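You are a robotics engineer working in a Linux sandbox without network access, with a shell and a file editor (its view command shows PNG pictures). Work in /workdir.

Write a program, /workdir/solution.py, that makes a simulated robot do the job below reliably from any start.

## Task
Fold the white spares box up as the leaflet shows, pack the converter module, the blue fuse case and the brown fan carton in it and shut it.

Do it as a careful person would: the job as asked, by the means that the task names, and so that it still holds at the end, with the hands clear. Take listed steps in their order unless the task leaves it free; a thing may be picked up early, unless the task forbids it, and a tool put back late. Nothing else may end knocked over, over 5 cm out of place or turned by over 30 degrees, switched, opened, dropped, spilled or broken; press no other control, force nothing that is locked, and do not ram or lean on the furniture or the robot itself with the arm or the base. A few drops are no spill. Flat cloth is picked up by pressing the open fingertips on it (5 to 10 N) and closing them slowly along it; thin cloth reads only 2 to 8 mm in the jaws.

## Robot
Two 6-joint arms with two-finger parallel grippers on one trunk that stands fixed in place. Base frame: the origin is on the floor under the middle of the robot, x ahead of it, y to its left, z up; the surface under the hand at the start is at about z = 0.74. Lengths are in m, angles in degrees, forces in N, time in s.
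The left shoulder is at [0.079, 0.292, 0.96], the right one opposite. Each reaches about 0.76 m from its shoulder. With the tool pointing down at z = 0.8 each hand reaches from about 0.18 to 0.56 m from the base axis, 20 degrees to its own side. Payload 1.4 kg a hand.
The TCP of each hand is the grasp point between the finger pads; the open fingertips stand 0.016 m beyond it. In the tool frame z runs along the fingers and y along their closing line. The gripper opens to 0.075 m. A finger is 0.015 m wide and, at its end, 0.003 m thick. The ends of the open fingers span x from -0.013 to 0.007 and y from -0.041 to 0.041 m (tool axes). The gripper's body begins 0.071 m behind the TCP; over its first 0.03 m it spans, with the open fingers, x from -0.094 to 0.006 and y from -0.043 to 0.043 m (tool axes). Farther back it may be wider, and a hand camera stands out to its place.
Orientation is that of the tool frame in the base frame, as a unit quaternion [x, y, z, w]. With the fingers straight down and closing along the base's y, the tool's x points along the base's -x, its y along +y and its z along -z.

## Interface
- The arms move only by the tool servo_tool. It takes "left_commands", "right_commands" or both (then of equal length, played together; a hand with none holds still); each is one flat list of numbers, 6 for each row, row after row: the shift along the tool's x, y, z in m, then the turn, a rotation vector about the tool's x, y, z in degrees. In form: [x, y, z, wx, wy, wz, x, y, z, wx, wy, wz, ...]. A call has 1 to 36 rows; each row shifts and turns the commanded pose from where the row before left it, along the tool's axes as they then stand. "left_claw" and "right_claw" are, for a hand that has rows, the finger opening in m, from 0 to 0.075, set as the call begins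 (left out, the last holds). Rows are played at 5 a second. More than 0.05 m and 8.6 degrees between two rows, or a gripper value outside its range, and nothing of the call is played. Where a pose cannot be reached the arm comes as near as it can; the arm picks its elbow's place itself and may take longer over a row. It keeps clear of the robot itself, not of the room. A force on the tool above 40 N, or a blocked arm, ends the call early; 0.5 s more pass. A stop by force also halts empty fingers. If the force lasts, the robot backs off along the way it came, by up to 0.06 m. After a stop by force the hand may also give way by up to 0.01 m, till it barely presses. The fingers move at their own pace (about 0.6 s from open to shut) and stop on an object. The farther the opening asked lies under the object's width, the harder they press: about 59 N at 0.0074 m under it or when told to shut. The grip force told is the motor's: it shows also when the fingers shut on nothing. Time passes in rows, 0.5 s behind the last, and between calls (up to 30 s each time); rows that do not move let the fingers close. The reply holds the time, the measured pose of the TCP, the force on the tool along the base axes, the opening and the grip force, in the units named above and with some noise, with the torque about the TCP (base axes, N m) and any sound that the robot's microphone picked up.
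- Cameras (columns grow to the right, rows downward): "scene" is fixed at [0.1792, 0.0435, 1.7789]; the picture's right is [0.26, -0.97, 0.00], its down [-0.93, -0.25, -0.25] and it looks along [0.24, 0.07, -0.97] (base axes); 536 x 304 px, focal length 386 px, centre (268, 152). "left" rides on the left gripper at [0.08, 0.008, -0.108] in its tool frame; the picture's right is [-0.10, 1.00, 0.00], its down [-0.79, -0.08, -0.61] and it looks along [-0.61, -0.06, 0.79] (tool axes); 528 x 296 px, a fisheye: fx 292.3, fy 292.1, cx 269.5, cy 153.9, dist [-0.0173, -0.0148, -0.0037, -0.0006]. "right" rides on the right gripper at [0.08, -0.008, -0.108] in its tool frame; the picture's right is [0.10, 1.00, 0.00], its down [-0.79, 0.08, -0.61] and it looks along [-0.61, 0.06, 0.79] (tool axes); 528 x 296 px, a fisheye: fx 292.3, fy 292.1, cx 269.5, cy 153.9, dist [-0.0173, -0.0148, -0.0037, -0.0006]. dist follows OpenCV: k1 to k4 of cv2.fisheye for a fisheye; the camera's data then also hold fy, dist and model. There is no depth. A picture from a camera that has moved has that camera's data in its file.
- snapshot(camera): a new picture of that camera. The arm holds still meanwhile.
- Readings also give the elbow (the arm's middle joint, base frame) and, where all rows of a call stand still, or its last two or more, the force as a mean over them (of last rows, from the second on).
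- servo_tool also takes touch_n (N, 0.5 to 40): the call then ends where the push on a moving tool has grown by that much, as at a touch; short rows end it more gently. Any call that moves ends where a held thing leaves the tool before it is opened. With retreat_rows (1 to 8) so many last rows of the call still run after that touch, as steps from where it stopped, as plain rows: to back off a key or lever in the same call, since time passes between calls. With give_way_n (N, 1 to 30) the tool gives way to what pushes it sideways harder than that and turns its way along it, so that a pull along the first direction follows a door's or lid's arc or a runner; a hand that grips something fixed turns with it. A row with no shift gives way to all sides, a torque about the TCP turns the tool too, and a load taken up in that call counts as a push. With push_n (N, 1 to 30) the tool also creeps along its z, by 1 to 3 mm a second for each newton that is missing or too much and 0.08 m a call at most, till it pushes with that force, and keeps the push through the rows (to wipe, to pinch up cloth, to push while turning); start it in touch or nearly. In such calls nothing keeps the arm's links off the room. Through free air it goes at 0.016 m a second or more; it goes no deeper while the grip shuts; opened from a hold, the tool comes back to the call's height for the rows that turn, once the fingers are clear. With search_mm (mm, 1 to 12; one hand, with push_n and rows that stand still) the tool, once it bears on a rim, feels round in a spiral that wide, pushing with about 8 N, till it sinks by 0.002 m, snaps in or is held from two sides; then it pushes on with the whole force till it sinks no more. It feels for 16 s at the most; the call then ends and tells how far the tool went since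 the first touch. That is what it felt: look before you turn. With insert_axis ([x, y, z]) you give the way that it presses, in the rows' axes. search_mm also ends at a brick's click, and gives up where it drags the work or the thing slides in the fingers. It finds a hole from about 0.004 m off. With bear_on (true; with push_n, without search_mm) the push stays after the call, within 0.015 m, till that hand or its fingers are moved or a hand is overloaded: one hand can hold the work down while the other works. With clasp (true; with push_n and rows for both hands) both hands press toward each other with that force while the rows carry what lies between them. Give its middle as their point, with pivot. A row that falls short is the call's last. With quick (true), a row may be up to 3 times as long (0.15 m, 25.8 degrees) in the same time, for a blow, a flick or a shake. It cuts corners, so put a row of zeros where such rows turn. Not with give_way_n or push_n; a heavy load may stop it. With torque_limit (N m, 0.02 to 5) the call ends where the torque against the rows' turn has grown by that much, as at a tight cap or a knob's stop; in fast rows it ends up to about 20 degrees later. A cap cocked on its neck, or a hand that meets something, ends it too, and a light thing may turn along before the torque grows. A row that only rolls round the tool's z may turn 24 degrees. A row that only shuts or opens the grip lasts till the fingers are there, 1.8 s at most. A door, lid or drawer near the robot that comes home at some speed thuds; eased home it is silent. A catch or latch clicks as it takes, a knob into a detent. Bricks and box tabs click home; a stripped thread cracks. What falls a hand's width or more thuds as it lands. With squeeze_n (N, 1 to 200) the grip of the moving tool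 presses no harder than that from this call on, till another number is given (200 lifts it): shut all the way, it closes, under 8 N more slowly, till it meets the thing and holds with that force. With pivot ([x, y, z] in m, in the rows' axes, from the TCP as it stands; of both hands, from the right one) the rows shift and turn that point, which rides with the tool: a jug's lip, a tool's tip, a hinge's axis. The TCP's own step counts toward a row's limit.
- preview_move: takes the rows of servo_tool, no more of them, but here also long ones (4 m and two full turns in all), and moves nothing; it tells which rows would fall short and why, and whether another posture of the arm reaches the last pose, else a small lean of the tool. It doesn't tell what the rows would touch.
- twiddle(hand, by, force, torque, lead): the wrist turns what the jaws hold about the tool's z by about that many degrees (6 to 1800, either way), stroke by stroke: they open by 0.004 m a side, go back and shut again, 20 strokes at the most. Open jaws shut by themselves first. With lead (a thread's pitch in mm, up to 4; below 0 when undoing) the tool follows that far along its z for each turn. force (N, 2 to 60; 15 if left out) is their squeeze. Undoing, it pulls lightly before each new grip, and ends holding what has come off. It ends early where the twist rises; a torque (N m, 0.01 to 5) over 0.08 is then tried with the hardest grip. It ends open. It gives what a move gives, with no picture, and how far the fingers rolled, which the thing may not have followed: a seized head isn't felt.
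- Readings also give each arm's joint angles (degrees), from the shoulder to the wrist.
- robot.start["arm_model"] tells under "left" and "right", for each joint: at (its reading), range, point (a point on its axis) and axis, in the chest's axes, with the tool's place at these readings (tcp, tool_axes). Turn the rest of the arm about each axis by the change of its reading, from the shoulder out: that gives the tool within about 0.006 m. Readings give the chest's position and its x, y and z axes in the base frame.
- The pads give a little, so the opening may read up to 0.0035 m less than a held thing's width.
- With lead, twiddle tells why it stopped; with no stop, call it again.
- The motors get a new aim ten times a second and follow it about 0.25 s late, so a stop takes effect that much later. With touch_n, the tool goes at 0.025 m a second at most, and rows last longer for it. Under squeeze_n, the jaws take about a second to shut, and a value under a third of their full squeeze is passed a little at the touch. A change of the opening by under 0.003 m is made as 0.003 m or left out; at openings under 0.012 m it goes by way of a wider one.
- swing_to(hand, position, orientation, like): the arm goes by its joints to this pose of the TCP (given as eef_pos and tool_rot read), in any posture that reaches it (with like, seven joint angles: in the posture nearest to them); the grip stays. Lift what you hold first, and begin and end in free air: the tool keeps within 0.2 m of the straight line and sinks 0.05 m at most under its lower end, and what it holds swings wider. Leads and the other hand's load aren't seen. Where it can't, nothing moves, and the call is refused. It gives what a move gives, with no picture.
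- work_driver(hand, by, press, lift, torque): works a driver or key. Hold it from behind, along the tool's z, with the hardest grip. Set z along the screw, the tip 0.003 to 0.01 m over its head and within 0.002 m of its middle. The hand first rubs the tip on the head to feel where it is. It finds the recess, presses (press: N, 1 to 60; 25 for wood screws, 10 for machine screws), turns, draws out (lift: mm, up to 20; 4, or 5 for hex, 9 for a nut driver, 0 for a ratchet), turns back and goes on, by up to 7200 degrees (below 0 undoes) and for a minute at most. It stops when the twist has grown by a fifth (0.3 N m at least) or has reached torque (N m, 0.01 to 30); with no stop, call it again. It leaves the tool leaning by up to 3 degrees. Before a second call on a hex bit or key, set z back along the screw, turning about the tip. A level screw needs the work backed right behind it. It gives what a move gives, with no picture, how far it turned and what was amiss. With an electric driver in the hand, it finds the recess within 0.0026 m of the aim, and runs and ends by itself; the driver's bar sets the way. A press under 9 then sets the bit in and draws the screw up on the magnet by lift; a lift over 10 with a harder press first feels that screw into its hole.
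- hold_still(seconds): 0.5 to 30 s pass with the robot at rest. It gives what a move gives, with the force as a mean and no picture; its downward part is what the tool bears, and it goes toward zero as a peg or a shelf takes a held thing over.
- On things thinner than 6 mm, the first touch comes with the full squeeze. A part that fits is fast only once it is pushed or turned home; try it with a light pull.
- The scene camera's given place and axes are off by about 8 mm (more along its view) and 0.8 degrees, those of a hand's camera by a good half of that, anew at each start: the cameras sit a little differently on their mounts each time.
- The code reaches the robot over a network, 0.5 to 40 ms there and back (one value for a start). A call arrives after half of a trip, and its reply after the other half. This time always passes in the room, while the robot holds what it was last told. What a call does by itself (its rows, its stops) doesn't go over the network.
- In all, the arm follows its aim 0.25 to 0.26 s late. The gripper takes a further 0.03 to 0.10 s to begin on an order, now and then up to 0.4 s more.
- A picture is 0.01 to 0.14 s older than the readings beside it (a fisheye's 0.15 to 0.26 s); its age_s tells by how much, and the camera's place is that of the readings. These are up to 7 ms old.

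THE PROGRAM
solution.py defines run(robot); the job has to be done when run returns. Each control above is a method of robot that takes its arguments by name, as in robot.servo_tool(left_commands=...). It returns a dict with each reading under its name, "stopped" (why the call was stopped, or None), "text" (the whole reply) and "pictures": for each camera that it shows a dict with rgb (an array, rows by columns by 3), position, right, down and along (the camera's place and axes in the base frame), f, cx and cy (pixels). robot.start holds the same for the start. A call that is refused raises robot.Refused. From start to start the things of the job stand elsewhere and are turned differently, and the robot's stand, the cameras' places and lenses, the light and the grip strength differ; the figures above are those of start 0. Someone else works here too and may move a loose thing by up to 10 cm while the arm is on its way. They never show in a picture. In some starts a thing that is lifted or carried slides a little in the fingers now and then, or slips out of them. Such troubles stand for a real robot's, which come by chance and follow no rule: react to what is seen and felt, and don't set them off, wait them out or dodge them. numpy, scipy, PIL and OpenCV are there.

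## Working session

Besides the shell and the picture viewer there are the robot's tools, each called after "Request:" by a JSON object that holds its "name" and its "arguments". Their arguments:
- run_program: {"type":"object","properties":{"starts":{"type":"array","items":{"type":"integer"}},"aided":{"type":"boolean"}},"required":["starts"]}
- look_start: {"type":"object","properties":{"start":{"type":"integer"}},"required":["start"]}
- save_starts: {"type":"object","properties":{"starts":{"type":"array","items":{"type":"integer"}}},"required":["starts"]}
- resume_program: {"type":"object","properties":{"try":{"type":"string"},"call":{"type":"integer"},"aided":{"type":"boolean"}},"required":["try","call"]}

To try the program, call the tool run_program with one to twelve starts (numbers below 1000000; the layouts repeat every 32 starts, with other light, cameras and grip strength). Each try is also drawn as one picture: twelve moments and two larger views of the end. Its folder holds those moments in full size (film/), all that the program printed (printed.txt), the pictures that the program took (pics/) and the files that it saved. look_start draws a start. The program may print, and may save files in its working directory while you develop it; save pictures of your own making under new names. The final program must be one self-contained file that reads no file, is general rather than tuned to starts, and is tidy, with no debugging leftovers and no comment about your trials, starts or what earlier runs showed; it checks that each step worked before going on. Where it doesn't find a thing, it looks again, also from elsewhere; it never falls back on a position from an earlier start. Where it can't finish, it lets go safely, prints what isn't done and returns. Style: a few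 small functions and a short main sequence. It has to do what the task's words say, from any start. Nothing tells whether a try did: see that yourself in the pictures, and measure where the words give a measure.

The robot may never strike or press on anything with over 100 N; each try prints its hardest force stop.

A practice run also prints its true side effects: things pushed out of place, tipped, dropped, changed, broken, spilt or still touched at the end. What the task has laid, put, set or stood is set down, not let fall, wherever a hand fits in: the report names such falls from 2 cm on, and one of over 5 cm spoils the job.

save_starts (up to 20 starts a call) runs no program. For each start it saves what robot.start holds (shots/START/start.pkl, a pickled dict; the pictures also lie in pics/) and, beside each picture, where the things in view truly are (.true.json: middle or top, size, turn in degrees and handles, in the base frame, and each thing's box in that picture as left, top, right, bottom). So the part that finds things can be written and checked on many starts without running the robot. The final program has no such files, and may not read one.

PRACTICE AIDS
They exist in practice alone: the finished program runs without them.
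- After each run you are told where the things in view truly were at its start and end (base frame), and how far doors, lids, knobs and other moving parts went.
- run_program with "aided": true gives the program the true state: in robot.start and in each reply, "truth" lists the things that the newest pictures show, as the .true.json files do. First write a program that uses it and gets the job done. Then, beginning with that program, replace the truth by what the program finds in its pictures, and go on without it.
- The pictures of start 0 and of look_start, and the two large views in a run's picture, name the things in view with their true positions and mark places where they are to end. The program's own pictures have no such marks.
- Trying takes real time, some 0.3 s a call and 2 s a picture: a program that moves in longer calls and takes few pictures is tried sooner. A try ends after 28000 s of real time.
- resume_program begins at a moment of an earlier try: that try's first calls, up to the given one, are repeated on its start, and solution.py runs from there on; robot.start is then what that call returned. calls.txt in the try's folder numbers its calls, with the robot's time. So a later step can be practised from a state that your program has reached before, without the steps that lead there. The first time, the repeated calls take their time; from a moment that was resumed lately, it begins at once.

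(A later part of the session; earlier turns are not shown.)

```bash
cd /workdir; ls src dev; wc src/*; cat src/a_geo.py src/b_box.py src/bb_table.py
```

```text
dev:
__pycache__
act.py
base.py
bundle.py
cal.py
colfit.py
colfit2.py
colfit3.py
dry.py
ed.py
full.py
kin1.py
lb.py
lg.py
lh.py
lib.py
lj.py
lp.py
maps.py
mock.py
mont.py
ortho.py
plan.py
prim.py
rig.py
roll_test.py
scan.py
show.py
sm.py
stiff.py
t2.py
t_an.py
t_ang.py
t_blk.py
t_cal.py
t_fa.py
t_fb.py
t_fs.py
t_of.py
t_one.py
t_p.py
t_pk.py
t_see.py
t_tab.py
t_tr.py
tips.py
tt.py
wrap.py

src:
a_geo.py
b_box.py
bb_table.py
c_arm.py
d_rig.py
e_move.py
f_fold.py
g_front.py
h_pack.py
z_main.py
  161   660  5215 src/a_geo.py
  202  1400 10435 src/b_box.py
  113   787  6067 src/bb_table.py
  334  1913 16382 src/c_arm.py
  185  1037  8757 src/d_rig.py
  209  1289  9515 src/e_move.py
  150   967  6762 src/f_fold.py
  146   630  5364 src/g_front.py
  191   947  7702 src/h_pack.py
   39   142  1400 src/z_main.py
 1730  9772 77599 total
"""Fold the white spares box as its leaflet shows, pack the three spare parts in it and shut it.

Lengths are in mm and angles in degrees. The box frame lies on the table under the middle of the
box's floor, y toward the lid. A '+' in a panel's name means the +x side, away from the robot.
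"""
import contextlib
import itertools

import cv2
import numpy as np
from scipy.ndimage import map_coordinates
from scipy.optimize import least_squares, minimize
from scipy.spatial.transform import Rotation

TABLE = 740.0   # height of the table top
CARD = 3.0      # thickness of the card
TIP = 15.4      # from the TCP to the fingertips
OPEN = 75.0     # widest opening of the fingers
X, Y, Z = np.eye(3)


class Trouble(Exception):
    """A step that can't be finished."""


# ---------------------------------------------------------------- geometry

def sin(degrees):
    return np.sin(np.radians(degrees))


def cos(degrees):
    return np.cos(np.radians(degrees))


def bearing(v):
    return np.degrees(np.arctan2(v[1], v[0]))


def wrap(degrees):
    return (degrees + 180) % 360 - 180


def unit(v):
    return v / (np.linalg.norm(v, axis=-1, keepdims=True) + 1e-12)


def rot(axis, degrees):
    return cv2.Rodrigues(np.asarray(axis, float) * np.radians(degrees))[0]


def square(axes):
    """Rounded axes made exactly square."""
    return Rotation.from_matrix(axes).as_matrix()


def pose(position, axes=np.eye(3)):
    T = np.eye(4)
    T[:3, :3], T[:3, 3] = axes, position
    return T


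def inv(T):
    return pose(-T[:3, :3].T @ T[:3, 3], T[:3, :3].T)


def apply(T, points):
    return np.asarray(points, float) @ T[:3, :3].T + T[:3, 3]


def turn_about(point, axis, degrees):
    R = rot(axis, degrees)
    return pose(point - R @ point, R)


def from_vector(v):
    """A pose from its shift and its rotation vector."""
    return pose(v[:3], rot(v[3:6], 1))


def to_vector(T):
    return np.r_[T[:3, 3], np.degrees(Rotation.from_matrix(T[:3, :3]).as_rotvec())]


def on_table(x, y, yaw=0.0):
    return pose([x, y, TABLE], rot(Z, yaw))


def place_of(T):
    """x, y and yaw of a pose."""
    return np.array([T[0, 3], T[1, 3], bearing(T[:, 0])])


def raised(T, height):
    return pose([0, 0, height]) @ T


def pointing(camera, lean=0.0, toward=None):
    """Tool axes: the camera at that bearing, the fingers down but for a lean toward a bearing."""
    down = rot(Z, camera) @ np.diag([1.0, -1.0, -1.0])
    toward = camera + 180 if toward is None else toward
    return rot([sin(toward), -cos(toward), 0], lean) @ down


def tip_at(point, axes, tip=(0, 0, TIP)):
    """The pose of the TCP that has a point of the tool at a given place."""
    return pose(np.asarray(point, float) - axes @ tip, axes)


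# ---------------------------------------------------------------- pictures

class Picture:
    """A picture with the pose and the lens of its camera."""

    def __init__(self, data, camera=None, white=None, far=9999.0):
        self.data, self.far = data, far   # beyond far, the white leaflet may be the background
        axes = np.column_stack([data['right'], data['down'], data['along']])
        given = pose(np.array(data['position']) * 1000, square(axes))
        self.camera = given if camera is None else camera
        self.focal = np.array([data['f'], data.get('fy', data['f'])])
        self.centre = np.array([data['cx'], data['cy']])
        rgb = data['rgb'].astype(np.float32) + 1
        lowest = rgb.min(axis=2)
        self.white = np.median(rgb[lowest >= np.percentile(lowest, 96)], axis=0) if white is None else white
        self.rgb = rgb / self.white
        self.free = np.zeros(rgb.shape[:2], np.uint8)
        self.free[8:-8, 8:-8] = 1

    def cover(self, corners):
        """Take what a convex body hides out of the free part of the picture."""
        a, b = np.array(list(itertools.combinations(corners, 2))).transpose(1, 0, 2)
        hull = cv2.convexHull(self.project(np.linspace(a, b, 6)).reshape(-1, 2).astype(np.int32))
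        cv2.fillConvexPoly(self.free, hull, 0)
        cv2.polylines(self.free, [hull], True, 0, 5)

    def shows(self, pixels):
        return map_coordinates(self.free, [pixels[..., 1], pixels[..., 0]], order=0) > 0

    def project(self, points):
        P = apply(inv(self.camera), points)
        if self.data.get('model') == 'fisheye':
            r = np.hypot(P[..., 0], P[..., 1]) + 1e-9
            t = np.minimum(np.arctan2(r, P[..., 2]), 1.45)
            scale = t * np.polyval([*self.data['dist'][::-1], 1], t * t) / r
        else:
            scale = 1 / np.maximum(P[..., 2], 1.0)
        return P[..., :2] * scale[..., None] * self.focal + self.centre

    def colours(self, pixels):
        """Red, green and blue as parts of white; zero outside the picture."""
        at = [pixels[..., 1], pixels[..., 0]]
        return [map_coordinates(self.rgb[..., c], at, order=1) for c in range(3)]

    def kinds(self, blur):
        """A map of the picture: 1 on white card, -1 on wood, 0 on anything else."""
        r, _, b = np.moveaxis(self.rgb, 2, 0)
        card = (b > 0.72 * r) & (b > 0.42)
        wood = (b < 0.64 * r) & (r > 0.3)
        return cv2.GaussianBlur(card.astype(np.float32) - wood, (0, 0), blur)


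# ---------------------------------------------------------------- the box and how it is seen

def blank():
    """Each panel's parent and outline on the flat blank: anticlockwise, the crease first."""
    def band(y0, half0, y1, half1):
        return np.sign(y1 - y0) * np.array([(-half0, 0), (half0, 0), (half1, 0), (-half1, 0)]) + \
            np.outer([y0, y0, y1, y1], [0, 1])

    def mirrored(outline, sx, sy=1):
        outline = np.array(outline) * (sx, sy)
        return outline if sx * sy > 0 else np.roll(outline[::-1], 2, axis=0)

    side = [(101.5, 78.2), (101.5, -78.2), (155, -78.2), (155, 78.2)]
    ear = [(105, 78.2), (153, 78.2), (153, 118.7), (143, 138.8), (105, 138.8)]
    wing = [(97, 282.8), (97, 141), (108.4, 144.5), (121, 155), (131.8, 170.3), (142.6, 190.5), (142.6, 265)]
    panels = {'floor': (None, band(-81.5, 101.5, 81.5, 101.5)),
              'front': ('floor', band(-81.5, 102.7, -134.5, 102.7)),
              'top': ('front', band(-134.5, 99.2, -141.3, 99)),
              'inner': ('top', band(-141.3, 99, -193.3, 96.1)),
              'back': ('floor', band(81.5, 101.7, 134.7, 101.7)),
              'lid': ('back', band(134.7, 98, 287.5, 98)),
              'flap': ('lid', band(287.5, 93.3, 334.2, 81))}
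    for sx, s in ((1, '+'), (-1, '-')):
        panels['side' + s] = ('floor', mirrored(side, sx))
        panels['front ear' + s] = ('side' + s, mirrored(ear, sx, -1))
        panels['back ear' + s] = ('side' + s, mirrored(ear, sx))
        panels['wing' + s] = ('lid', mirrored(wing, sx))
    return panels


PANELS = blank()
NAMES = list(PANELS)
LOCKED = 89.5   # the angle of the creases that the front wall's tabs hold


def depth_in(outline, points):
    """How far points lie inside a convex anticlockwise outline."""
    inward = unit(np.roll(outline, -1, axis=0) - outline)[:, ::-1] * (-1, 1)
    return (points[..., :2] @ inward.T - (outline * inward).sum(1)).min(axis=-1)


def rim_points():
    """Points round both faces of all panels: place, outward direction, face (1: upper), own panel,
    and the panel across a crease or -1."""
    rows = []
    for k, (_, outline) in enumerate(PANELS.values()):
        for a, b in zip(outline, np.roll(outline, -1, axis=0)):
            count, along = int(np.linalg.norm(b - a) / 5), unit(b - a)
            rows += [(*(a + (b - a) * (i + 0.5) / count), CARD / 2, along[1], -along[0], 0, face, k)
                     for i in range(count) for face in (1, -1)]
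    rows = np.array(rows)
    points, outward, face, owner = rows[:, :3], rows[:, 3:6], rows[:, 6], rows[:, 7].astype(int)
    across = np.full(len(rows), -1)
    for k, (_, outline) in enumerate(PANELS.values()):
        across[depth_in(outline, points + outward) > 0] = k
    points[(points[:, 1] < -193) & (np.abs(np.abs(points[:, 0]) - 55.5) < 17.5), 1] -= 2.9   # the tabs
    points += np.where(across[:, None] < 0, np.outer(face, Z), outward) * CARD / 2
    return points, outward, face, owner, across


RIM, OUTWARD, FACE, OWNER, ACROSS = rim_points()


def folded(angles):
    """Each panel's pose, from the flat blank to the box frame."""
    poses = {'floor': np.eye(4)}
    for name in NAMES[1:]:
        parent, (a, b, *_) = PANELS[name]
        poses[name] = poses[parent] @ turn_about(np.r_[a, CARD / 2], np.r_[unit(b - a), 0], angles[name])
    return np.array(list(poses.values()))


def carried(poses, owner, points):
    return np.einsum('nij,nj->ni', poses[owner, :3, :3], points) + poses[owner, :3, 3]


class Edges:
    """The edges of white card that a camera should see against something darker or a brown cut edge."""

    def __init__(self, picture, frame, angles, leave_out=()):
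        poses = frame @ folded(angles)
        eye = picture.camera[:3, 3]
        points = carried(poses, OWNER, RIM)
        ray = unit(points - eye)
        outward = np.einsum('nij,nj->ni', poses[OWNER, :3, :3], OUTWARD)
        facing = -FACE * (ray * poses[OWNER, :3, 2]).sum(1)
        covered, backed = np.full((2, len(RIM)), -np.inf)
        for k, T in enumerate(poses):
            start, way = apply(inv(T), eye), (points - eye) @ T[:3, :3]
            t = (CARD / 2 - start[2]) / (way[:, 2] + 1e-9)
            depth = depth_in(PANELS[NAMES[k]][1], start + way * t[:, None])
            depth[(OWNER == k) | (ACROSS == k) | (t < 0)] = -np.inf
            covered = np.where(t < 0.995, np.maximum(covered, depth), covered)
            backed = np.where(t < 0.995, backed, np.maximum(backed, depth))
        cut = ACROSS < 0
        fold = ~cut & (FACE * (ray * poses[ACROSS, :3, 2]).sum(1) > 0.03)
        clear = (cut | fold) & (facing > 0.15) & (backed < -3.5)
        beside_cut = cut & ((ray * outward).sum(1) < -0.35) & ((facing > 0) | (backed > 0))
        keep = (clear | beside_cut) & (covered < -3.5) & ~np.isin(OWNER, leave_out)
        keep &= picture.shows(picture.project(points))
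        self.owner, self.local, self.outward, self.clear = OWNER[keep], RIM[keep], OUTWARD[keep], clear[keep]
        self.darkward = np.where(beside_cut[:, None], np.outer(-FACE, Z), OUTWARD)[keep]
        over_wood = (points[:, 2] - TABLE) * ray[:, 0] < (points[:, 0] - picture.far) * ray[:, 2]
        self.lit = ((FACE * poses[OWNER, 2, 2] > 0.4) & over_wood | (beside_cut & (facing <= 0)))[keep]

    def points(self, frame, angles, out=0.0):
        return carried(frame @ folded(angles), self.owner, self.local + out * self.outward)

    def find(self, picture, frame, angles, reach):
        """Per edge point: whether a white edge is found within reach (pixels), where, its normal,
        and whether one is bound to show there: the face is lit and nothing dark is in the way."""
        poses = frame @ folded(angles)
        at, beside = (picture.project(carried(poses, self.owner, self.local + d))
                      for d in (0, np.cross(Z, self.outward)))
        normal = unit(beside - at)[:, ::-1] * (1, -1)
        beyond = picture.project(carried(poses, self.owner, self.local + self.darkward))
        normal *= np.sign(((beyond - at) * normal).sum(1))[:, None]
        steps = np.arange(-reach - 2.5, reach + 2.6, 0.5)
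        pixels = at[:, None] + normal[:, None] * steps[:, None]
        r, _, b = picture.colours(pixels)
        paleness = b / (r + 1e-3)
        whiteness = b + 0.6 * np.minimum(paleness, 0.85)
        drop = whiteness[:, 3:-7] - whiteness[:, 7:-3]
        inner, outer = np.s_[:, 1:-9], np.s_[:, 9:-1]
        good = (paleness[inner] > 0.62) & (b[inner] > 0.25) & (drop > 0.1) & picture.shows(pixels)[outer]
        tinted = paleness[inner] > paleness[outer] + 0.12
        good &= tinted | (b[outer] < 0.55 * b[inner])
        score = good * np.minimum(drop, 0.1 + 0.1 * tinted + drop / 10) * np.exp(-0.5 * (steps[5:-5] / reach) ** 2)
        rows, best = np.arange(len(at)), score.argmax(1)
        near = np.abs(np.arange(drop.shape[1]) - best[:, None]) <= 3
        weight = near * np.maximum(drop - drop[rows, best, None] / 2, 1e-6)
        shift = (weight * steps[5:-5]).sum(1) / weight.sum(1)
        return good[rows, best], at + normal * shift[:, None], normal, self.lit & (r[:, len(steps) // 2] > 0.4)


def search_place(picture, frame, angles, reach, swing, step, leave_out=()):
    """The pose within reach and swing of the given one where the box's outline fits the picture best."""
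    edges = Edges(picture, frame, angles, leave_out)
    kinds = picture.kinds(2.0)
    pairs = np.array([edges.points(np.eye(4), angles, out * step)[edges.clear][::2] for out in (-0.7, 0.7)])
    line = np.arange(-reach, reach + 1, step)
    shifts = np.array(list(itertools.product(line, line, [0])))
    best = (-np.inf, frame)
    for yaw in np.arange(-swing, swing + 1, step / 2.5):
        turned = frame @ pose([0, 0, 0], rot(Z, yaw))
        pixels = picture.project(apply(turned, pairs) + shifts[:, None, None])
        seen = map_coordinates(kinds, [pixels[..., 1], pixels[..., 0]], order=0)
        score = (np.minimum(seen[:, 0], -seen[:, 1]) + 0.3 * (seen[:, 0] - seen[:, 1])).sum(1)
        best = max(best, (score.max(), pose(shifts[score.argmax()]) @ turned), key=lambda b: b[0])
    return best[1]


def search_angle(picture, frame, angles, name, low, high):
    """The angle of one crease, from low to high, that the picture bears out best; None if its panel doesn't show."""
    def evidence(angle):
        trial = {**angles, name: angle}
        edges = Edges(picture, frame, trial)
        found, _, _, due = edges.find(picture, frame, trial, 2.5)
        own = np.isin(edges.owner, branch(name))
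        return found.sum() - 0.6 * (due & ~found).sum() - abs(angle - angles[name]) / 20, found[own].sum(), angle
    _, count, angle = max(map(evidence, np.arange(low, high + 1, 2.5)))
    return angle if count >= 9 else None


def branch(name):
    """The numbers of a panel and of all that hang on it."""
    return [NAMES.index(name)] + [k for child, (parent, _) in PANELS.items() if parent == name
                                  for k in branch(child)]


def fit_box(picture, frame, angles, reaches, leave_out=(), tilt=1.0):
    """Fit the box's pose and its folded creases to a picture.

    Gives the pose, the angles, the number of edge points that agree and their share of those expected.
    """
    free = [name for name in NAMES[1:] if angles[name] not in (0, LOCKED)]
    spread = np.r_[12, 12, 5 * tilt, tilt, tilt, 4, [4] * len(free)]
    pivot = pose(apply(inv(frame), apply(picture.camera, [0, 0, 200])) * (1, 1, 0))

    def state(v):
        bent = {name: angles[name] + d for name, d in zip(free, v[6:])}
        return frame @ pivot @ from_vector(v) @ inv(pivot), {**angles, **bent}

    def misfit(v):
        off = ((picture.project(edges.points(*state(v))) - seen) * normal).sum(1)[found]
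        return np.r_[off / (1 + reach / 5), v / spread]

    v = np.zeros(len(spread))
    for reach in reaches:
        edges = Edges(picture, *state(v), leave_out)
        found, seen, normal, due = edges.find(picture, *state(v), reach)
        count = found.sum()

        def loss(z):
            rho = np.array([z, np.ones_like(z), np.zeros_like(z)])
            rho[:, :count] = np.log1p(2 * z[:count]) / 2, 1 / (1 + 2 * z[:count]), 0 * z[:count]
            return rho
        v = least_squares(misfit, v, loss=loss, x_scale=spread, max_nfev=5).x
    agree = int((np.abs(misfit(v)[:count]) < 1).sum())
    return *state(v), agree, agree / max(1, (found | due).sum())




# ---------------------------------------------------------------- the table and the parts on it

def grid(xs, ys, z):
    """Points over a level plane, x along the columns."""
    x, y = np.meshgrid(xs, ys)
    return np.dstack([x, y, np.full(x.shape, float(z))])


class Table:
    """Where the table top is free, where its near edge lies and where the leaflet begins."""
    XS, YS = np.arange(100, 900, 5), np.arange(-600, 800, 5)

    def __init__(self, pictures, frame):
        cells = grid(self.XS, self.YS, TABLE)
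        wood, card, seen = np.zeros((3, *cells.shape[:2]))
        for picture in pictures:
            pixels = picture.project(cells)
            r, g, b = picture.colours(pixels) * picture.shows(pixels)
            wood += (b < 0.64 * r) & (b > 0.25 * r) & (np.abs(g - 0.7 * r) < 0.11 * r) & (r > 0.3)
            card += (b > 0.75 * r) & (b > 0.5)
            seen += r > 0
        on_blank = np.any([depth_in(outline, apply(inv(frame), cells)) > -12 for _, outline in PANELS.values()], axis=0)
        bare = ~on_blank & (np.abs(cells[..., 1] - 200) < 400)
        lead = ((wood * bare).sum(0) / ((seen * bare).sum(0) + 1) - 0.5)[self.XS < 500]
        self.edge = self.XS[lead.cumsum().argmin() + 1]
        top = ((wood > card) | on_blank) & (cells[..., 0] >= self.edge)
        labels = cv2.connectedComponents(cv2.morphologyEx(top.astype(np.uint8), cv2.MORPH_OPEN, np.ones((7, 7))))[1]
        top = (labels == labels[on_blank].max()).astype(np.uint8)
        top = cv2.morphologyEx(top, cv2.MORPH_CLOSE, np.ones((23, 23)), borderValue=0)
        self.inland = 5 * cv2.distanceTransform(top, cv2.DIST_L2, 3)
        leaflet = (card > wood) & ~on_blank & (cells[..., 0] > self.edge + 250) & (np.abs(cells[..., 1] - 300) < 300)
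        leaflet = cv2.morphologyEx(leaflet.astype(np.uint8), cv2.MORPH_OPEN, np.ones((13, 9)))
        self.far = cells[leaflet > 0][:, 0].min(initial=900)

    def bears(self, point):
        """Whether a finger can be set on the table at a point."""
        inland = self.inland[np.abs(self.YS - point[1]).argmin(), np.abs(self.XS - point[0]).argmin()]
        return inland > 20 and self.edge + 20 < point[0] < self.far - 30


class Part:
    """One of the things to pack, known by the look of its top face."""

    def __init__(self, name, size, face, marks, colour):
        self.name, self.size, self.colour, self.pose = name, np.array(size), colour, None
        self.reach, self.symmetry = np.array(face) / 2, 90 if size[0] == size[1] else 180
        canvas = np.ones((400, 400, 3), np.float32)
        for (x, y, length, width, ring), shade in marks:
            centre, half = np.array([200 + 4 * x, 200 + 4 * y], int), np.array([2 * length, 2 * width])
            if ring:
                cv2.circle(canvas, centre, int(half[0]), shade, 6 * ring)
            else:
                cv2.rectangle(canvas, centre - half, centre + half, shade, -1)
        self.canvas = np.log(cv2.GaussianBlur(canvas, (0, 0), 4))

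    def template(self, step):
        """Points over the top face, and its colours there."""
        points = grid(*(np.arange(-(r // step), r // step + 1) * step for r in self.reach), self.size[2])
        pixels = (200 + 4 * points).astype(int)
        return points, self.canvas[pixels[..., 1], pixels[..., 0]]

    def find(self, picture, middle, reach):
        """Look for the part within reach of a place; tells whether it is there."""
        def seen(points):
            return np.log(np.dstack(picture.colours(picture.project(points))) + 0.05)

        def likeness(v):
            return cv2.matchTemplate(seen(apply(on_table(*v), points)), colours, cv2.TM_CCOEFF_NORMED)[0, 0]

        points, colours = self.template(2)
        line = np.arange(-reach - 50, reach + 50, 2)
        area, best = grid(line, line, self.size[2]), (0, None)
        for yaw in range(0, 360, 12):
            places = apply(on_table(*middle[:2], yaw), area)
            there = seen(places)
            scores = cv2.matchTemplate(there, colours, cv2.TM_CCOEFF_NORMED)
            centres = tuple(slice(n // 2, n // 2 + m) for n, m in zip(points.shape, scores.shape))
            scores *= self.colour(*np.moveaxis(np.exp(there), 2, 0))[centres]
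            k = np.unravel_index(scores.argmax(), scores.shape)
            best = max(best, (scores[k], [*places[centres][k][:2], yaw]), key=lambda b: b[0])
        if best[0] < 0.4:
            return False
        points, colours = self.template(1)
        fit = minimize(lambda v: -likeness(v), best[1], method='Nelder-Mead', options={
            'initial_simplex': best[1] + 4 * np.eye(4, 3, -1), 'xatol': 0.2, 'fatol': 0.01})
        if -fit.fun > 0.6:
            x, y, yaw = fit.x
            before = 0 if self.pose is None else place_of(self.pose)[2]
            self.pose = on_table(x, y, yaw - self.symmetry * round((yaw - before) / self.symmetry))
        return -fit.fun > 0.6


def share(mask, size):
    """How much of a square round each cell is set."""
    return cv2.blur(mask.astype(np.float32), (size, size))


def spare_parts():
    white, ink = (1.0, 1.0, 1.05), (0.27, 0.22, 0.2)
    return [Part('converter module', (76, 44, 18), (62, 38),
                 [((0, 0, 70, 46, 0), (0.45, 0.45, 0.4)), ((0, 0, 58, 33, 0), (0.58, 0.58, 0.58)),
                  ((0, 0, 44, 16, 0), white), ((0, 0, 38, 4, 0), (0.65, 0.65, 0.65))],
                 lambda r, g, b: (share((g > 1.3 * r) & (g > 1.3 * b), 45) > 0.01) & (share(b > 0.8 * r, 13) > 0.8)),
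            Part('blue fuse case', (70, 45, 19), (68, 43),
                 [((0, 0, 70, 45, 0), (0.18, 0.33, 0.78)), ((0, 0, 54, 22, 0), white),
                  ((0, 0, 48, 5, 0), (0.65, 0.65, 0.65))],
                 lambda r, g, b: share(b > 1.8 * r, 35) > 0.12),
            Part('brown fan carton', (50, 50, 18), (44, 44),
                 [((0, 0, 52, 52, 0), (0.82, 0.63, 0.41)), ((0, 9.5, 21, 21, 1), ink),
                  ((0, -12.25, 39, 6, 0), (0.55, 0.43, 0.3))],
                 lambda r, g, b: share((b < 0.75 * r) & (g < 0.9 * r) & (r > 0.25), 17) > 0.8)]
```

```bash
cd /workdir; cat src/c_arm.py src/d_rig.py
```

```text
# ---------------------------------------------------------------- arms and hands

JOINTS = [0, 1, 3, 4, 5, 6]                            # of the seven readings, those that move
STIFFNESS = np.array([80, 80, 80, 10, 10, 10]) * 17.45   # of the joints, N mm for each degree
MOST_GIVE = 105                                        # of the tool under a push, mm
MOST_TRIM = np.array([5, 5, 4, 20, 20, 8])
FINGERTIP = np.array([0, 0, TIP])
SEEN_TIPS = np.array([[7.2, -38.6, 12], [7.2, 38.6, 12]])   # ends of the open fingers as a camera sees them
FINGER = np.array([(7, 0, 14), (7, 2, 14), (-7, 0, 14), (7, 0, -58), (7, 22, -50), (-20, 32, -62),
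                   (-55, 0, -40), (-55, 20, -45)])
PALM = np.array(list(itertools.product((7, -60), (-48, 48), (-66, -80))))
BULK = np.array([*itertools.product((-94, 6), (-43, 43), (-71, -101)),
                 *itertools.product((62, 100), (-25, 25), (-95, -128))])   # corners of gripper and camera


class Arm:
    """The kinematics of an arm."""

    def __init__(self, model, chest):
        self.home = np.array(model['at'])[JOINTS]
        self.limits = np.array(model['range'])[JOINTS].T
        self.points = apply(chest, 1000 * np.array(model['point'])[JOINTS])
        self.axes = unit(np.array(model['axis'])[JOINTS]) @ chest[:3, :3].T
        self.tool = chest @ pose(1000 * np.array(model['tcp']), square(np.transpose(model['tool_axes'])))

    def chain(self, joints):
        """The pose of the TCP, and each joint's place and axis."""
        T, points, axes = np.eye(4), [], []
        for point, axis, angle in zip(self.points, self.axes, joints - self.home):
            points.append(apply(T, point))
            axes.append(T[:3, :3] @ axis)
            T = T @ turn_about(point, axis, angle)
        return T @ self.tool, np.array(points), np.array(axes)

    def forward(self, joints):
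        return self.chain(joints)[0]

    def torques(self, joints, point, force):
        """What each joint gives to a force at a point of the tool."""
        T, points, axes = self.chain(joints)
        return np.cross(axes, apply(T, point) - points) @ force

    def inverse(self, goal, joints, offsets, lever=200):
        """The joint angles for a pose, found from the given ones, and by how much they miss it.

        A miss in orientation counts as the way that the end of the lever goes.
        """
        for _ in range(50):
            T, points, axes = self.chain(joints)
            error = np.r_[goal[:3, 3] - T[:3, 3], lever * cv2.Rodrigues(goal[:3, :3] @ T[:3, :3].T)[0].ravel()]
            J, miss = np.radians(np.hstack([np.cross(axes, T[:3, 3] - points), lever * axes])), np.linalg.norm(error)
            for _ in range(2):
                step = np.linalg.solve(J @ J.T + (0.01 + miss / 12) * np.eye(6), J @ error)
                allowed = np.clip(joints + step, *(self.limits + offsets))
                J[(allowed == joints) & (step != 0)] = 0
            before, joints = joints, allowed
            if np.abs(joints - before).max() < 0.02:
                break
        return joints, miss


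class Hand:
    """An arm with its gripper and camera. Poses are true ones; commands are in the terms of the readings."""

    def __init__(self, rig, name, start):
        self.rig, self.name = rig, name
        self.arm = Arm(start['arm_model'][name],
                       pose(1000 * np.array(start['chest position']), np.transpose(start['chest axes'])))
        self.offsets, self.trim = np.zeros((2, 6))
        self.command = self.reading
        self.mount = inv(self.reading) @ Picture(start['pictures'][name]).camera
        self.white, self.holding, self.adrift = None, False, False

    def read(self, what):
        return np.array(self.rig.readings[f'{self.name}_{what}'])

    @property
    def reading(self):
        return pose(1000 * self.read('eef_pos'), Rotation.from_quat(self.read('tool_rot')).as_matrix())

    @property
    def joints(self):
        return self.read('joint angles')[JOINTS] + self.offsets

    @property
    def pose(self):
        return self.arm.forward(self.joints) @ inv(self.arm.forward(self.joints - self.offsets)) @ self.reading

    @property
    def gap(self):
        return 1000 * float(self.read('finger_gap'))

    @property
    def laden(self):
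        return self.gap > 20 and self.read('grasp_force') > 8

    def radial(self, point):
        """The bearing of a point from the shoulder."""
        return bearing(point[:2] - self.arm.points[0, :2])

    def distance(self, points):
        """How far points lie from the shoulder, seen from above."""
        return np.linalg.norm((points - self.arm.points[0])[..., :2], axis=-1)

    def posture(self, goal):
        """The joint angles for any pose, and by how much they miss it."""
        heading = self.radial(goal[:3, 3]) * self.arm.axes[0, 2]
        roll = wrap(self.radial(goal[:3, 3]) + 180 - bearing(goal[:, 0])) * self.arm.axes[0, 2]
        seed = np.clip(np.r_[heading, 25, 85, 60, 90, roll], *self.arm.limits)
        return self.arm.inverse(goal, seed, self.offsets)

    def ease(self, poses):
        """How well the arm runs through these poses: above 0 if clear of joint limits, table and trunk."""
        joints, scores = self.posture(poses[0])[0], [20]
        for T in poses:
            joints, miss = self.arm.inverse(T, joints, self.offsets)
            if miss > 1:
                return -miss
            bulk, wrist = np.vstack([apply(T, BULK), T[:3, 3]]), self.arm.chain(joints)[1][3:5]
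            scores += [np.abs(self.arm.limits + self.offsets - joints).min() - 2, (joints[2] - self.offsets[2] - 14) / 1.8,
                       bulk[:-1, 2].min() - TABLE - 15, wrist[:, 2].min() - TABLE - 60,
                       off_trunk(bulk) - 35, off_trunk(wrist) - 70,
                       self.distance(bulk).min() - 110]
        return min(scores)

    def choose(self, options, poses_of):
        """The easiest of some options, the earlier ones preferred, or None if the arm can do none."""
        best, best_score = None, -np.inf
        for rank, option in enumerate(options):
            handicap = 8 * rank / len(options)
            if best_score >= 20 - handicap:
                break
            ease = self.ease(poses_of(option))
            if ease > 0 and ease - handicap > best_score:
                best, best_score = option, ease - handicap
        return best

    def lead(self, goal, force, point):
        """How far the soft joints' commands must lead a pose for a point of the tool to push with a force."""
        joints = self.arm.inverse(goal, self.joints, self.offsets)[0]
        give = self.arm.torques(joints, point, force) / STIFFNESS
        return give / max(1, np.linalg.norm((self.arm.forward(joints + give) - goal)[:3, 3]) / MOST_GIVE)

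    def aim(self, goal, press=0.0, point=FINGERTIP):
        """The command that brings the arm to a pose while a point of the tool presses down."""
        joints = self.arm.inverse(goal, self.joints, self.offsets)[0]
        return self.arm.forward(joints - self.offsets + self.trim + self.lead(goal, -press * Z, point))

    def play(self, commands, gap=None, squeeze=200, still=0, step=30, turn=7):
        """Run through commands in rows; tells whether the last was reached without a stop."""
        way = [self.command]
        for T in commands:
            move = to_vector(inv(way[-1]) @ T)
            count = int(max(np.linalg.norm(move[:3]) / step, np.linalg.norm(move[3:]) / turn)) + 1
            way += [way[-1] @ from_vector(move * (i + 1) / count) for i in range(count)]
        way += way[-1:] * still
        grip = {} if gap is None else {f'{self.name}_claw': float(np.clip(gap, 0, OPEN)) / 1000, 'squeeze_n': squeeze}
        for first in range(0, len(way) - 1, 36):
            part = way[first:first + 37]
            rows = [to_vector(inv(a) @ b) * [1e-3, 1e-3, 1e-3, 1, 1, 1] for a, b in zip(part, part[1:])]
            self.command = part[-1]
            if not self.rig.act('servo_tool', **{f'{self.name}_commands': np.ravel(rows).tolist()}, **grip):
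                return False
        return True

    def go(self, *goals, press=0.0, **how):
        return self.play([self.aim(T, press) for T in goals], **how)

    def learn(self, goal, gain=0.7):
        """Trim the joints' commands by what the arm lags behind a pose."""
        lag = self.arm.inverse(goal, self.joints, self.offsets)[0] - self.joints
        self.trim = np.clip(self.trim + gain * lag, -MOST_TRIM, MOST_TRIM)

    def settle(self, goal, within=1.5, **how):
        """Go to a pose in free air and make up for friction and sag."""
        self.go(goal, **how)
        for _ in range(4):
            if np.linalg.norm(apply(self.pose - goal, FINGERTIP)) > within:
                self.learn(goal)
                self.go(goal)

    def lift(self, height, **how):
        """Stop pressing and go straight up."""
        self.holding, self.trim = False, np.zeros(6)
        self.go(self.pose, raised(self.pose, height), step=20, **how)

    def travel(self, goal, gap=None, over=None):
        """Go anywhere, by way of a height over the table: if none is given, one that clears the box."""
        def high(joints):
            T = self.arm.forward(joints)
            T = raised(T, max(0, TABLE + (over or self.rig.height() + 55) - T[2, 3]))
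            joints, miss = self.arm.inverse(T, joints, self.offsets)
            return joints if miss < 1 else self.arm.inverse(T, joints, self.offsets, 40)[0]

        if self.holding:
            self.lift(30)
        self.trim = np.zeros(6)
        last = self.posture(goal)[0]
        for _ in range(3):
            start, end = high(self.joints), high(last)
            way = [*map(high, np.linspace(start, end, int(np.abs(end - start).max() / 12) + 2)), last]
            if self.play([self.arm.forward(j - self.offsets) for j in way], gap, still=2, step=45, turn=8):
                return self.realign()
            self.lift(40)
        raise Trouble(f"the {self.name} hand can't get to where it is needed")

    def realign(self):
        """A stop leaves the robot's own aim only roughly known; a move to an absolute pose sets it anew."""
        if self.adrift:
            with contextlib.suppress(self.rig.robot.Refused):
                self.adrift = not self.rig.act(
                    'swing_to', hand=self.name, position=(self.command[:3, 3] / 1000).tolist(),
                    orientation=Rotation.from_matrix(self.command[:3, :3]).as_quat().tolist(),
                    like=self.read('joint angles').tolist())
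                self.rig.wait(0.5)

    def park(self):
        """Draw the hand back to its own side."""
        side = np.sign(self.arm.points[0, 1])
        rest = pose([260, 460 * side, TABLE + 260], pointing(180 + 40 * side))
        if np.linalg.norm(self.pose[:3, 3] - rest[:3, 3]) > 50:
            self.travel(rest, OPEN)

    def view(self, target, around=0.0, distance=320.0):
        """Point the camera at a place from about that far, and from so far round from the arm's own side."""
        def at(option):
            further, lean, swing = option
            axes = pointing(self.radial(target) + 180 + around * swing, lean)
            return [tip_at(target, axes, apply(self.mount, [0, 0, distance + further]))]

        def clear(option):
            tcp = at(option)[0][:3, 3]
            return tcp[2] > TABLE + self.rig.height(tcp) + 40

        option = self.choose([*filter(clear, itertools.product((0, 50, 110, 180), (0, -12, 12, 24), (1, 0.5)))], at)
        if option:
            self.travel(*at(option), None if self.laden else OPEN)
        return option is not None

    def photo(self):
        """A picture of the hand's camera, the gripper's own parts taken out of it."""
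        data = self.rig.call('snapshot', camera=self.name)['pictures'][self.name]
        picture = Picture(data, self.pose @ self.mount, self.white, self.rig.table.far if self.rig.table else 9999.0)
        for side in (1, -1):
            picture.cover(apply(self.pose, (FINGER + [0, self.gap / 2, 0]) * [1, side, 1]))
        picture.cover(apply(self.pose, PALM))
        return picture

    def press_on(self, grip, press, gap=0.0, lookout=None):
        """Set the fingers on the box in a pose given in its frame, and keep them pressed there."""
        self.travel(self.rig.frame @ (raised(grip, 85) if lookout is None else lookout), OPEN)
        on = self.rig.look(self) @ grip
        self.go(raised(on, 60))
        self.settle(raised(on, 10), gap=gap)
        self.go(on, press=3, step=5)
        self.holding = self.go(on, press=press)


def off_trunk(points):
    """The least distance of some points from the beam that carries the shoulders."""
    return np.hypot(np.maximum(points[:, 0] - 167, 0), np.maximum(points[:, 2] - 860, 0)).min()


class Section:
    """Moves of a hand in an upright plane across the box, the fingers closing in that plane.

    A way point is (inward, up, gap, tilt[, press]): the place of one fingertip from the origin, the
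    opening, the tilt of the gripper's body toward the inside, and a force downward.
    """

    def __init__(self, hand, origin, outward, camera, lean=0.0, finger='inner'):
        self.hand, self.origin, self.frame = hand, np.r_[origin, 0], hand.rig.frame
        self.out = rot(Z, outward) @ X
        self.axes = pointing(camera, lean)
        self.sign = -np.sign(self.axes[:, 1] @ self.out) * (1 if finger == 'inner' else -1)
        self.corner, self.last = 6.5 * np.sign(lean), None

    def tip(self, gap):
        return np.array([self.corner, self.sign * gap / 2, TIP])

    def pose(self, inward, up, gap, tilt, *_):
        axes = rot(np.cross(self.out, Z), tilt) @ self.axes
        return self.frame @ tip_at(self.origin - inward * self.out + up * Z, axes, self.tip(gap))

    def hover(self, *point):
        """Come to a way point over the box and look where the box is."""
        self.hand.travel(self.pose(*point), gap=point[2])
        self.frame, self.last = self.hand.rig.look(self.hand), point

    def review(self, point, *creases):
        """Draw back to a way point and look what has become of some creases."""
        hand, rig = self.hand, self.hand.rig
        hand.travel(self.pose(*point), OPEN)
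        if not rig.see(hand.photo(), creases):
            rig.inspect(hand, *creases, sideways=True)

    def go(self, *way, **how):
        self.last = way[-1][:4]
        return self.hand.play([self.hand.aim(self.pose(*w), sum(w[4:]), self.tip(w[2])) for w in way], **how)

    def settle(self, point, **how):
        self.hand.settle(self.pose(*point), **how)
        self.last = point

    def swing(self, crease, radius, last, gap, tilt):
        """Push a panel up round its crease to an angle, square to its face and only as hard as it takes."""
        hand, free, force, before = self.hand, self.hand.trim, 2.0, 0.0
        for _ in range(50):
            tip = apply(inv(self.frame) @ hand.pose, self.tip(hand.gap)) - self.origin
            angle = bearing((tip @ self.out + crease[0], tip[2] - crease[1]))
            if angle >= last:
                return
            force, before = np.clip(force + (before + 4 - angle) / 5, 1, 13), angle
            ahead = min(angle + 8, last + 3)
            point = (crease[0] - radius * cos(ahead), crease[1] + radius * sin(ahead), gap, tilt)
            push = force * self.frame[:3, :3] @ (cos(ahead) * Z - sin(ahead) * self.out)
            hand.trim = free + hand.lead(self.pose(*point), push, self.tip(gap))
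            self.go(point, gap=gap)

    def follow(self, *way, step=9, again=0):
        """Go through way points in short steps, making up after each for what the arm lags behind.

        A way point that is missed is tried again up to so many times.
        """
        for point in way:
            start, end = np.array(self.last), np.array(point)
            count = int(np.abs((end - start) * [1, 1, 0.7, 1.5]).max() / step) + 1
            for part in [*np.linspace(0, 1, count + 1)[1:], *[1] * again]:
                w = start + (end - start) * part
                if self.go(w, gap=w[2] if abs(end[2] - start[2]) > 1 else None):
                    self.hand.learn(self.pose(*w))
                if part == 1 and np.linalg.norm(apply(self.hand.pose - self.pose(*w), self.tip(w[2]))) < 1.5:
                    break


# ---------------------------------------------------------------- the robot and what it knows

REACHES = (16, 11, 7, 4, 2.5)   # how far edges are sought in the rounds of a fit, in pixels


class Rig:
    """Both hands, and the box as it was last seen."""

    def __init__(self, robot):
        self.robot, self.readings = robot, robot.start
        self.left, self.right = self.hands = [Hand(self, name, robot.start) for name in ('left', 'right')]
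        self.frame, self.angles = on_table(430, 190), dict.fromkeys(NAMES[1:], 0.0)
        self.parts, self.table, self.picture = spare_parts(), None, None
        self.clicks = 0   # heard so far
        self.loose = []   # panels whose angles are too uncertain to find the box by

    def call(self, tool, **arguments):
        reply = getattr(self.robot, tool)(**arguments)
        if 'clock' in reply:
            self.readings = reply
        self.clicks += reply.get('heard', '').count('click')
        return reply

    def act(self, tool, **arguments):
        """Move or wait; tells whether that ran to its end.

        A stop takes the push off both hands: a hand that holds the box down takes it up again.
        """
        reply = self.call(tool, **arguments)
        if not reply['stopped'] and not any('out of reach' in key for key in reply):
            return True
        held = [(hand, hand.command) for hand in self.hands if hand.holding]
        for hand in self.hands:
            hand.command, hand.holding, hand.adrift = hand.reading, False, True
        for hand, command in held:
            hand.holding = hand.play([command])
        return False

    def wait(self, seconds):
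        return self.act('hold_still', seconds=seconds)

    def scene(self):
        return Picture(self.call('snapshot', camera='scene')['pictures']['scene'])

    def other(self, hand):
        return self.left if hand is self.right else self.right

    def hand_for(self, point):
        """The right hand, or the left for a point that is too far from it; the other makes room."""
        hand = self.right if self.right.distance(point) < max(620, self.left.distance(point) + 50) else self.left
        self.other(hand).park()
        return hand

    def height(self, point=None):
        """How high the box stands over the table, all of it or the part of it near a point."""
        rim = carried(folded(self.angles), OWNER, RIM)
        if point is not None:
            rim = rim[np.linalg.norm((apply(self.frame, rim) - point)[:, :2], axis=1) < 130]
        return rim[:, 2].max(initial=45)

    def see(self, picture, creases=(), tilt=1.0):
        """Find the box in a picture, and the angles of creases (name, least, most) that were just worked."""
        unsure = self.loose + [k for name, _, _ in creases for k in branch(name)]
        level = on_table(*place_of(self.frame))
        fits = [fit_box(picture, level, self.angles, REACHES, unsure, tilt)]
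        for reach, swing, step in ((30, 8, 5), (130, 28, 10)):
            frame = search_place(picture, level, self.angles, reach, swing, step, unsure)
            fits.append(fit_box(picture, frame, self.angles, REACHES, unsure, tilt))
            frame, angles, count, share = max(fits, key=lambda fit: fit[2] * fit[3])
            if count >= 70 and share >= 0.9:
                break
        for name, least, most in creases:
            angles[name] = search_angle(picture, frame, angles, name, least, most)
            if angles[name] is None:
                return False
        if creases:
            frame, angles, count, share = fit_box(picture, frame, angles, REACHES[-2:], self.loose, tilt)
        if count < 55 or share < (0.76 if np.linalg.norm((frame - level)[:2, 3]) < 30 else 0.82):
            return False
        self.frame, self.angles, self.picture = frame, angles, picture
        return True

    def inspect(self, hand, *creases, at=(0, 20, 0), sideways=False):
        """Find the box and the angles of creases from a place that shows it whole; from others if need be."""
        if not self.other(hand).holding:
            self.other(hand).park()
        views = [(0, 310), (-60, 340), (60, 340), (0, 420)]
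        for around, distance in views[1:] + views[:1] if sideways else views:
            if hand.view(apply(self.frame, at), around, distance) and self.see(hand.photo(), creases):
                return self.frame
        raise Trouble('the box is not to be seen')

    def look(self, hand):
        """Find the box from where a hand is, or else from farther off; the hand keeps its place over the box."""
        stance, inspected = inv(self.frame) @ hand.pose, False
        for _ in range(3):
            if not self.see(hand.photo()) and not inspected:
                inspected = self.inspect(hand) is not None
            elif np.linalg.norm(self.frame[:3] @ stance[:, 3] - hand.pose[:3, 3]) < 30:
                break
            hand.travel(self.frame @ stance)
        return self.frame


def find_blank(rig):
    """Find the flat blank anywhere in the scene picture; the picture is given back."""
    picture = rig.scene()
    frame = search_place(picture, on_table(430, 190), rig.angles, 224, 180, 16)
    frame = search_place(picture, frame, rig.angles, 20, 8, 5)
    picture.blank, _, count, _ = fit_box(picture, frame, rig.angles, (5, 3, 2))
    rig.frame = on_table(*place_of(picture.blank))
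    return picture if count >= 130 else None


def align_camera(hand, pictures):
    """Shift the camera's mount so that the fingertips are expected where they show."""
    brightest = np.max([picture.rgb.max(axis=2) for picture in pictures], axis=0)
    lens = Picture(pictures[0].data, hand.mount)
    ends = []
    for column, row in lens.project(SEEN_TIPS).astype(int) - 32:
        patch = cv2.resize(brightest[row:row + 72, column:column + 64], None, fx=4, fy=4)
        dark, bright = np.percentile(patch, (3, 60))
        count, labels = cv2.connectedComponents((patch < dark + 0.45 * (bright - dark)).astype(np.uint8))
        rows, columns = np.nonzero(labels == 1 + np.bincount(labels[-1], minlength=count + 1)[1:].argmax())
        end = np.array([columns[rows < rows.min() + 8].mean() + 0.5, rows.min()])
        ends.append(end / 4 - 0.5 + (column, row))
    shift = least_squares(lambda v: (lens.project(SEEN_TIPS + v) - ends).ravel(), np.zeros(3)).x
    hand.mount = pose(-shift) @ hand.mount


def calibrate(rig, hand, doubt):
    """Find an arm's joint offsets from pictures of the flat blank, whose place is known to within doubt."""
    def misfit(v):
        box = on_table(*known + v[6:])
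        errors = [to_vector(inv(box @ camera @ inv(hand.mount)) @ hand.arm.forward(joints + v[:6]))
                  for joints, camera in views]
        return np.r_[np.ravel(errors * np.array([1, 1, 1, 3, 3, 3])) / 2, v[:6] / 3, v[6:] / doubt]

    def solve():
        v = least_squares(misfit, np.r_[hand.offsets, 0, 0, 0], loss='soft_l1').x
        hand.offsets, rig.frame = v[:6], on_table(*known + v[6:])

    known, views, pictures = place_of(rig.frame), [], []
    for around, distance in ((0, 360), (60, 270), (-60, 270), (0, 240), (30, 330), (-30, 330), (0, 420)):
        target = rig.frame[:3, 3] - rot(Z, hand.radial(rig.frame[:3, 3])) @ X * 50
        if len(views) < 4 and hand.view(target, around, distance):
            picture = hand.photo()
            if rig.see(picture, tilt=1.5 if views else 5.0):
                pictures.append(picture)
                views.append((hand.joints - hand.offsets, inv(rig.frame) @ picture.camera))
                solve()
    if len(views) < 3:
        raise Trouble(f'the {hand.name} camera does not find the blank')
    hand.white = np.median([picture.white for picture in pictures], axis=0)
    align_camera(hand, pictures)
    solve()
    for picture, (_, camera) in zip(pictures, views):
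        picture.camera = rig.frame @ camera
    return pictures


PART_SPOTS = np.array([(380, -90, TABLE), (580, -90, TABLE), (580, -270, TABLE), (360, -280, TABLE)])


def survey(rig):
    """Find the blank, the table's bounds and the parts, and learn how the arms truly stand."""
    for hand in rig.hands:
        hand.park()
    scene = find_blank(rig) or find_blank(rig)
    pictures = calibrate(rig, rig.left, (15, 15, 1))
    rig.left.park()
    pictures += calibrate(rig, rig.right, (6, 6, 0.6))
    if scene:
        scene.camera = rig.frame @ inv(scene.blank) @ scene.camera
        pictures.append(scene)
    for spot in PART_SPOTS:
        if rig.right.view(spot):
            pictures.append(rig.right.photo())
            for part in rig.parts:
                if part.pose is None:
                    part.find(pictures[-1], spot, 260)
    rig.right.park()
    rig.table = Table(pictures, rig.frame)
```

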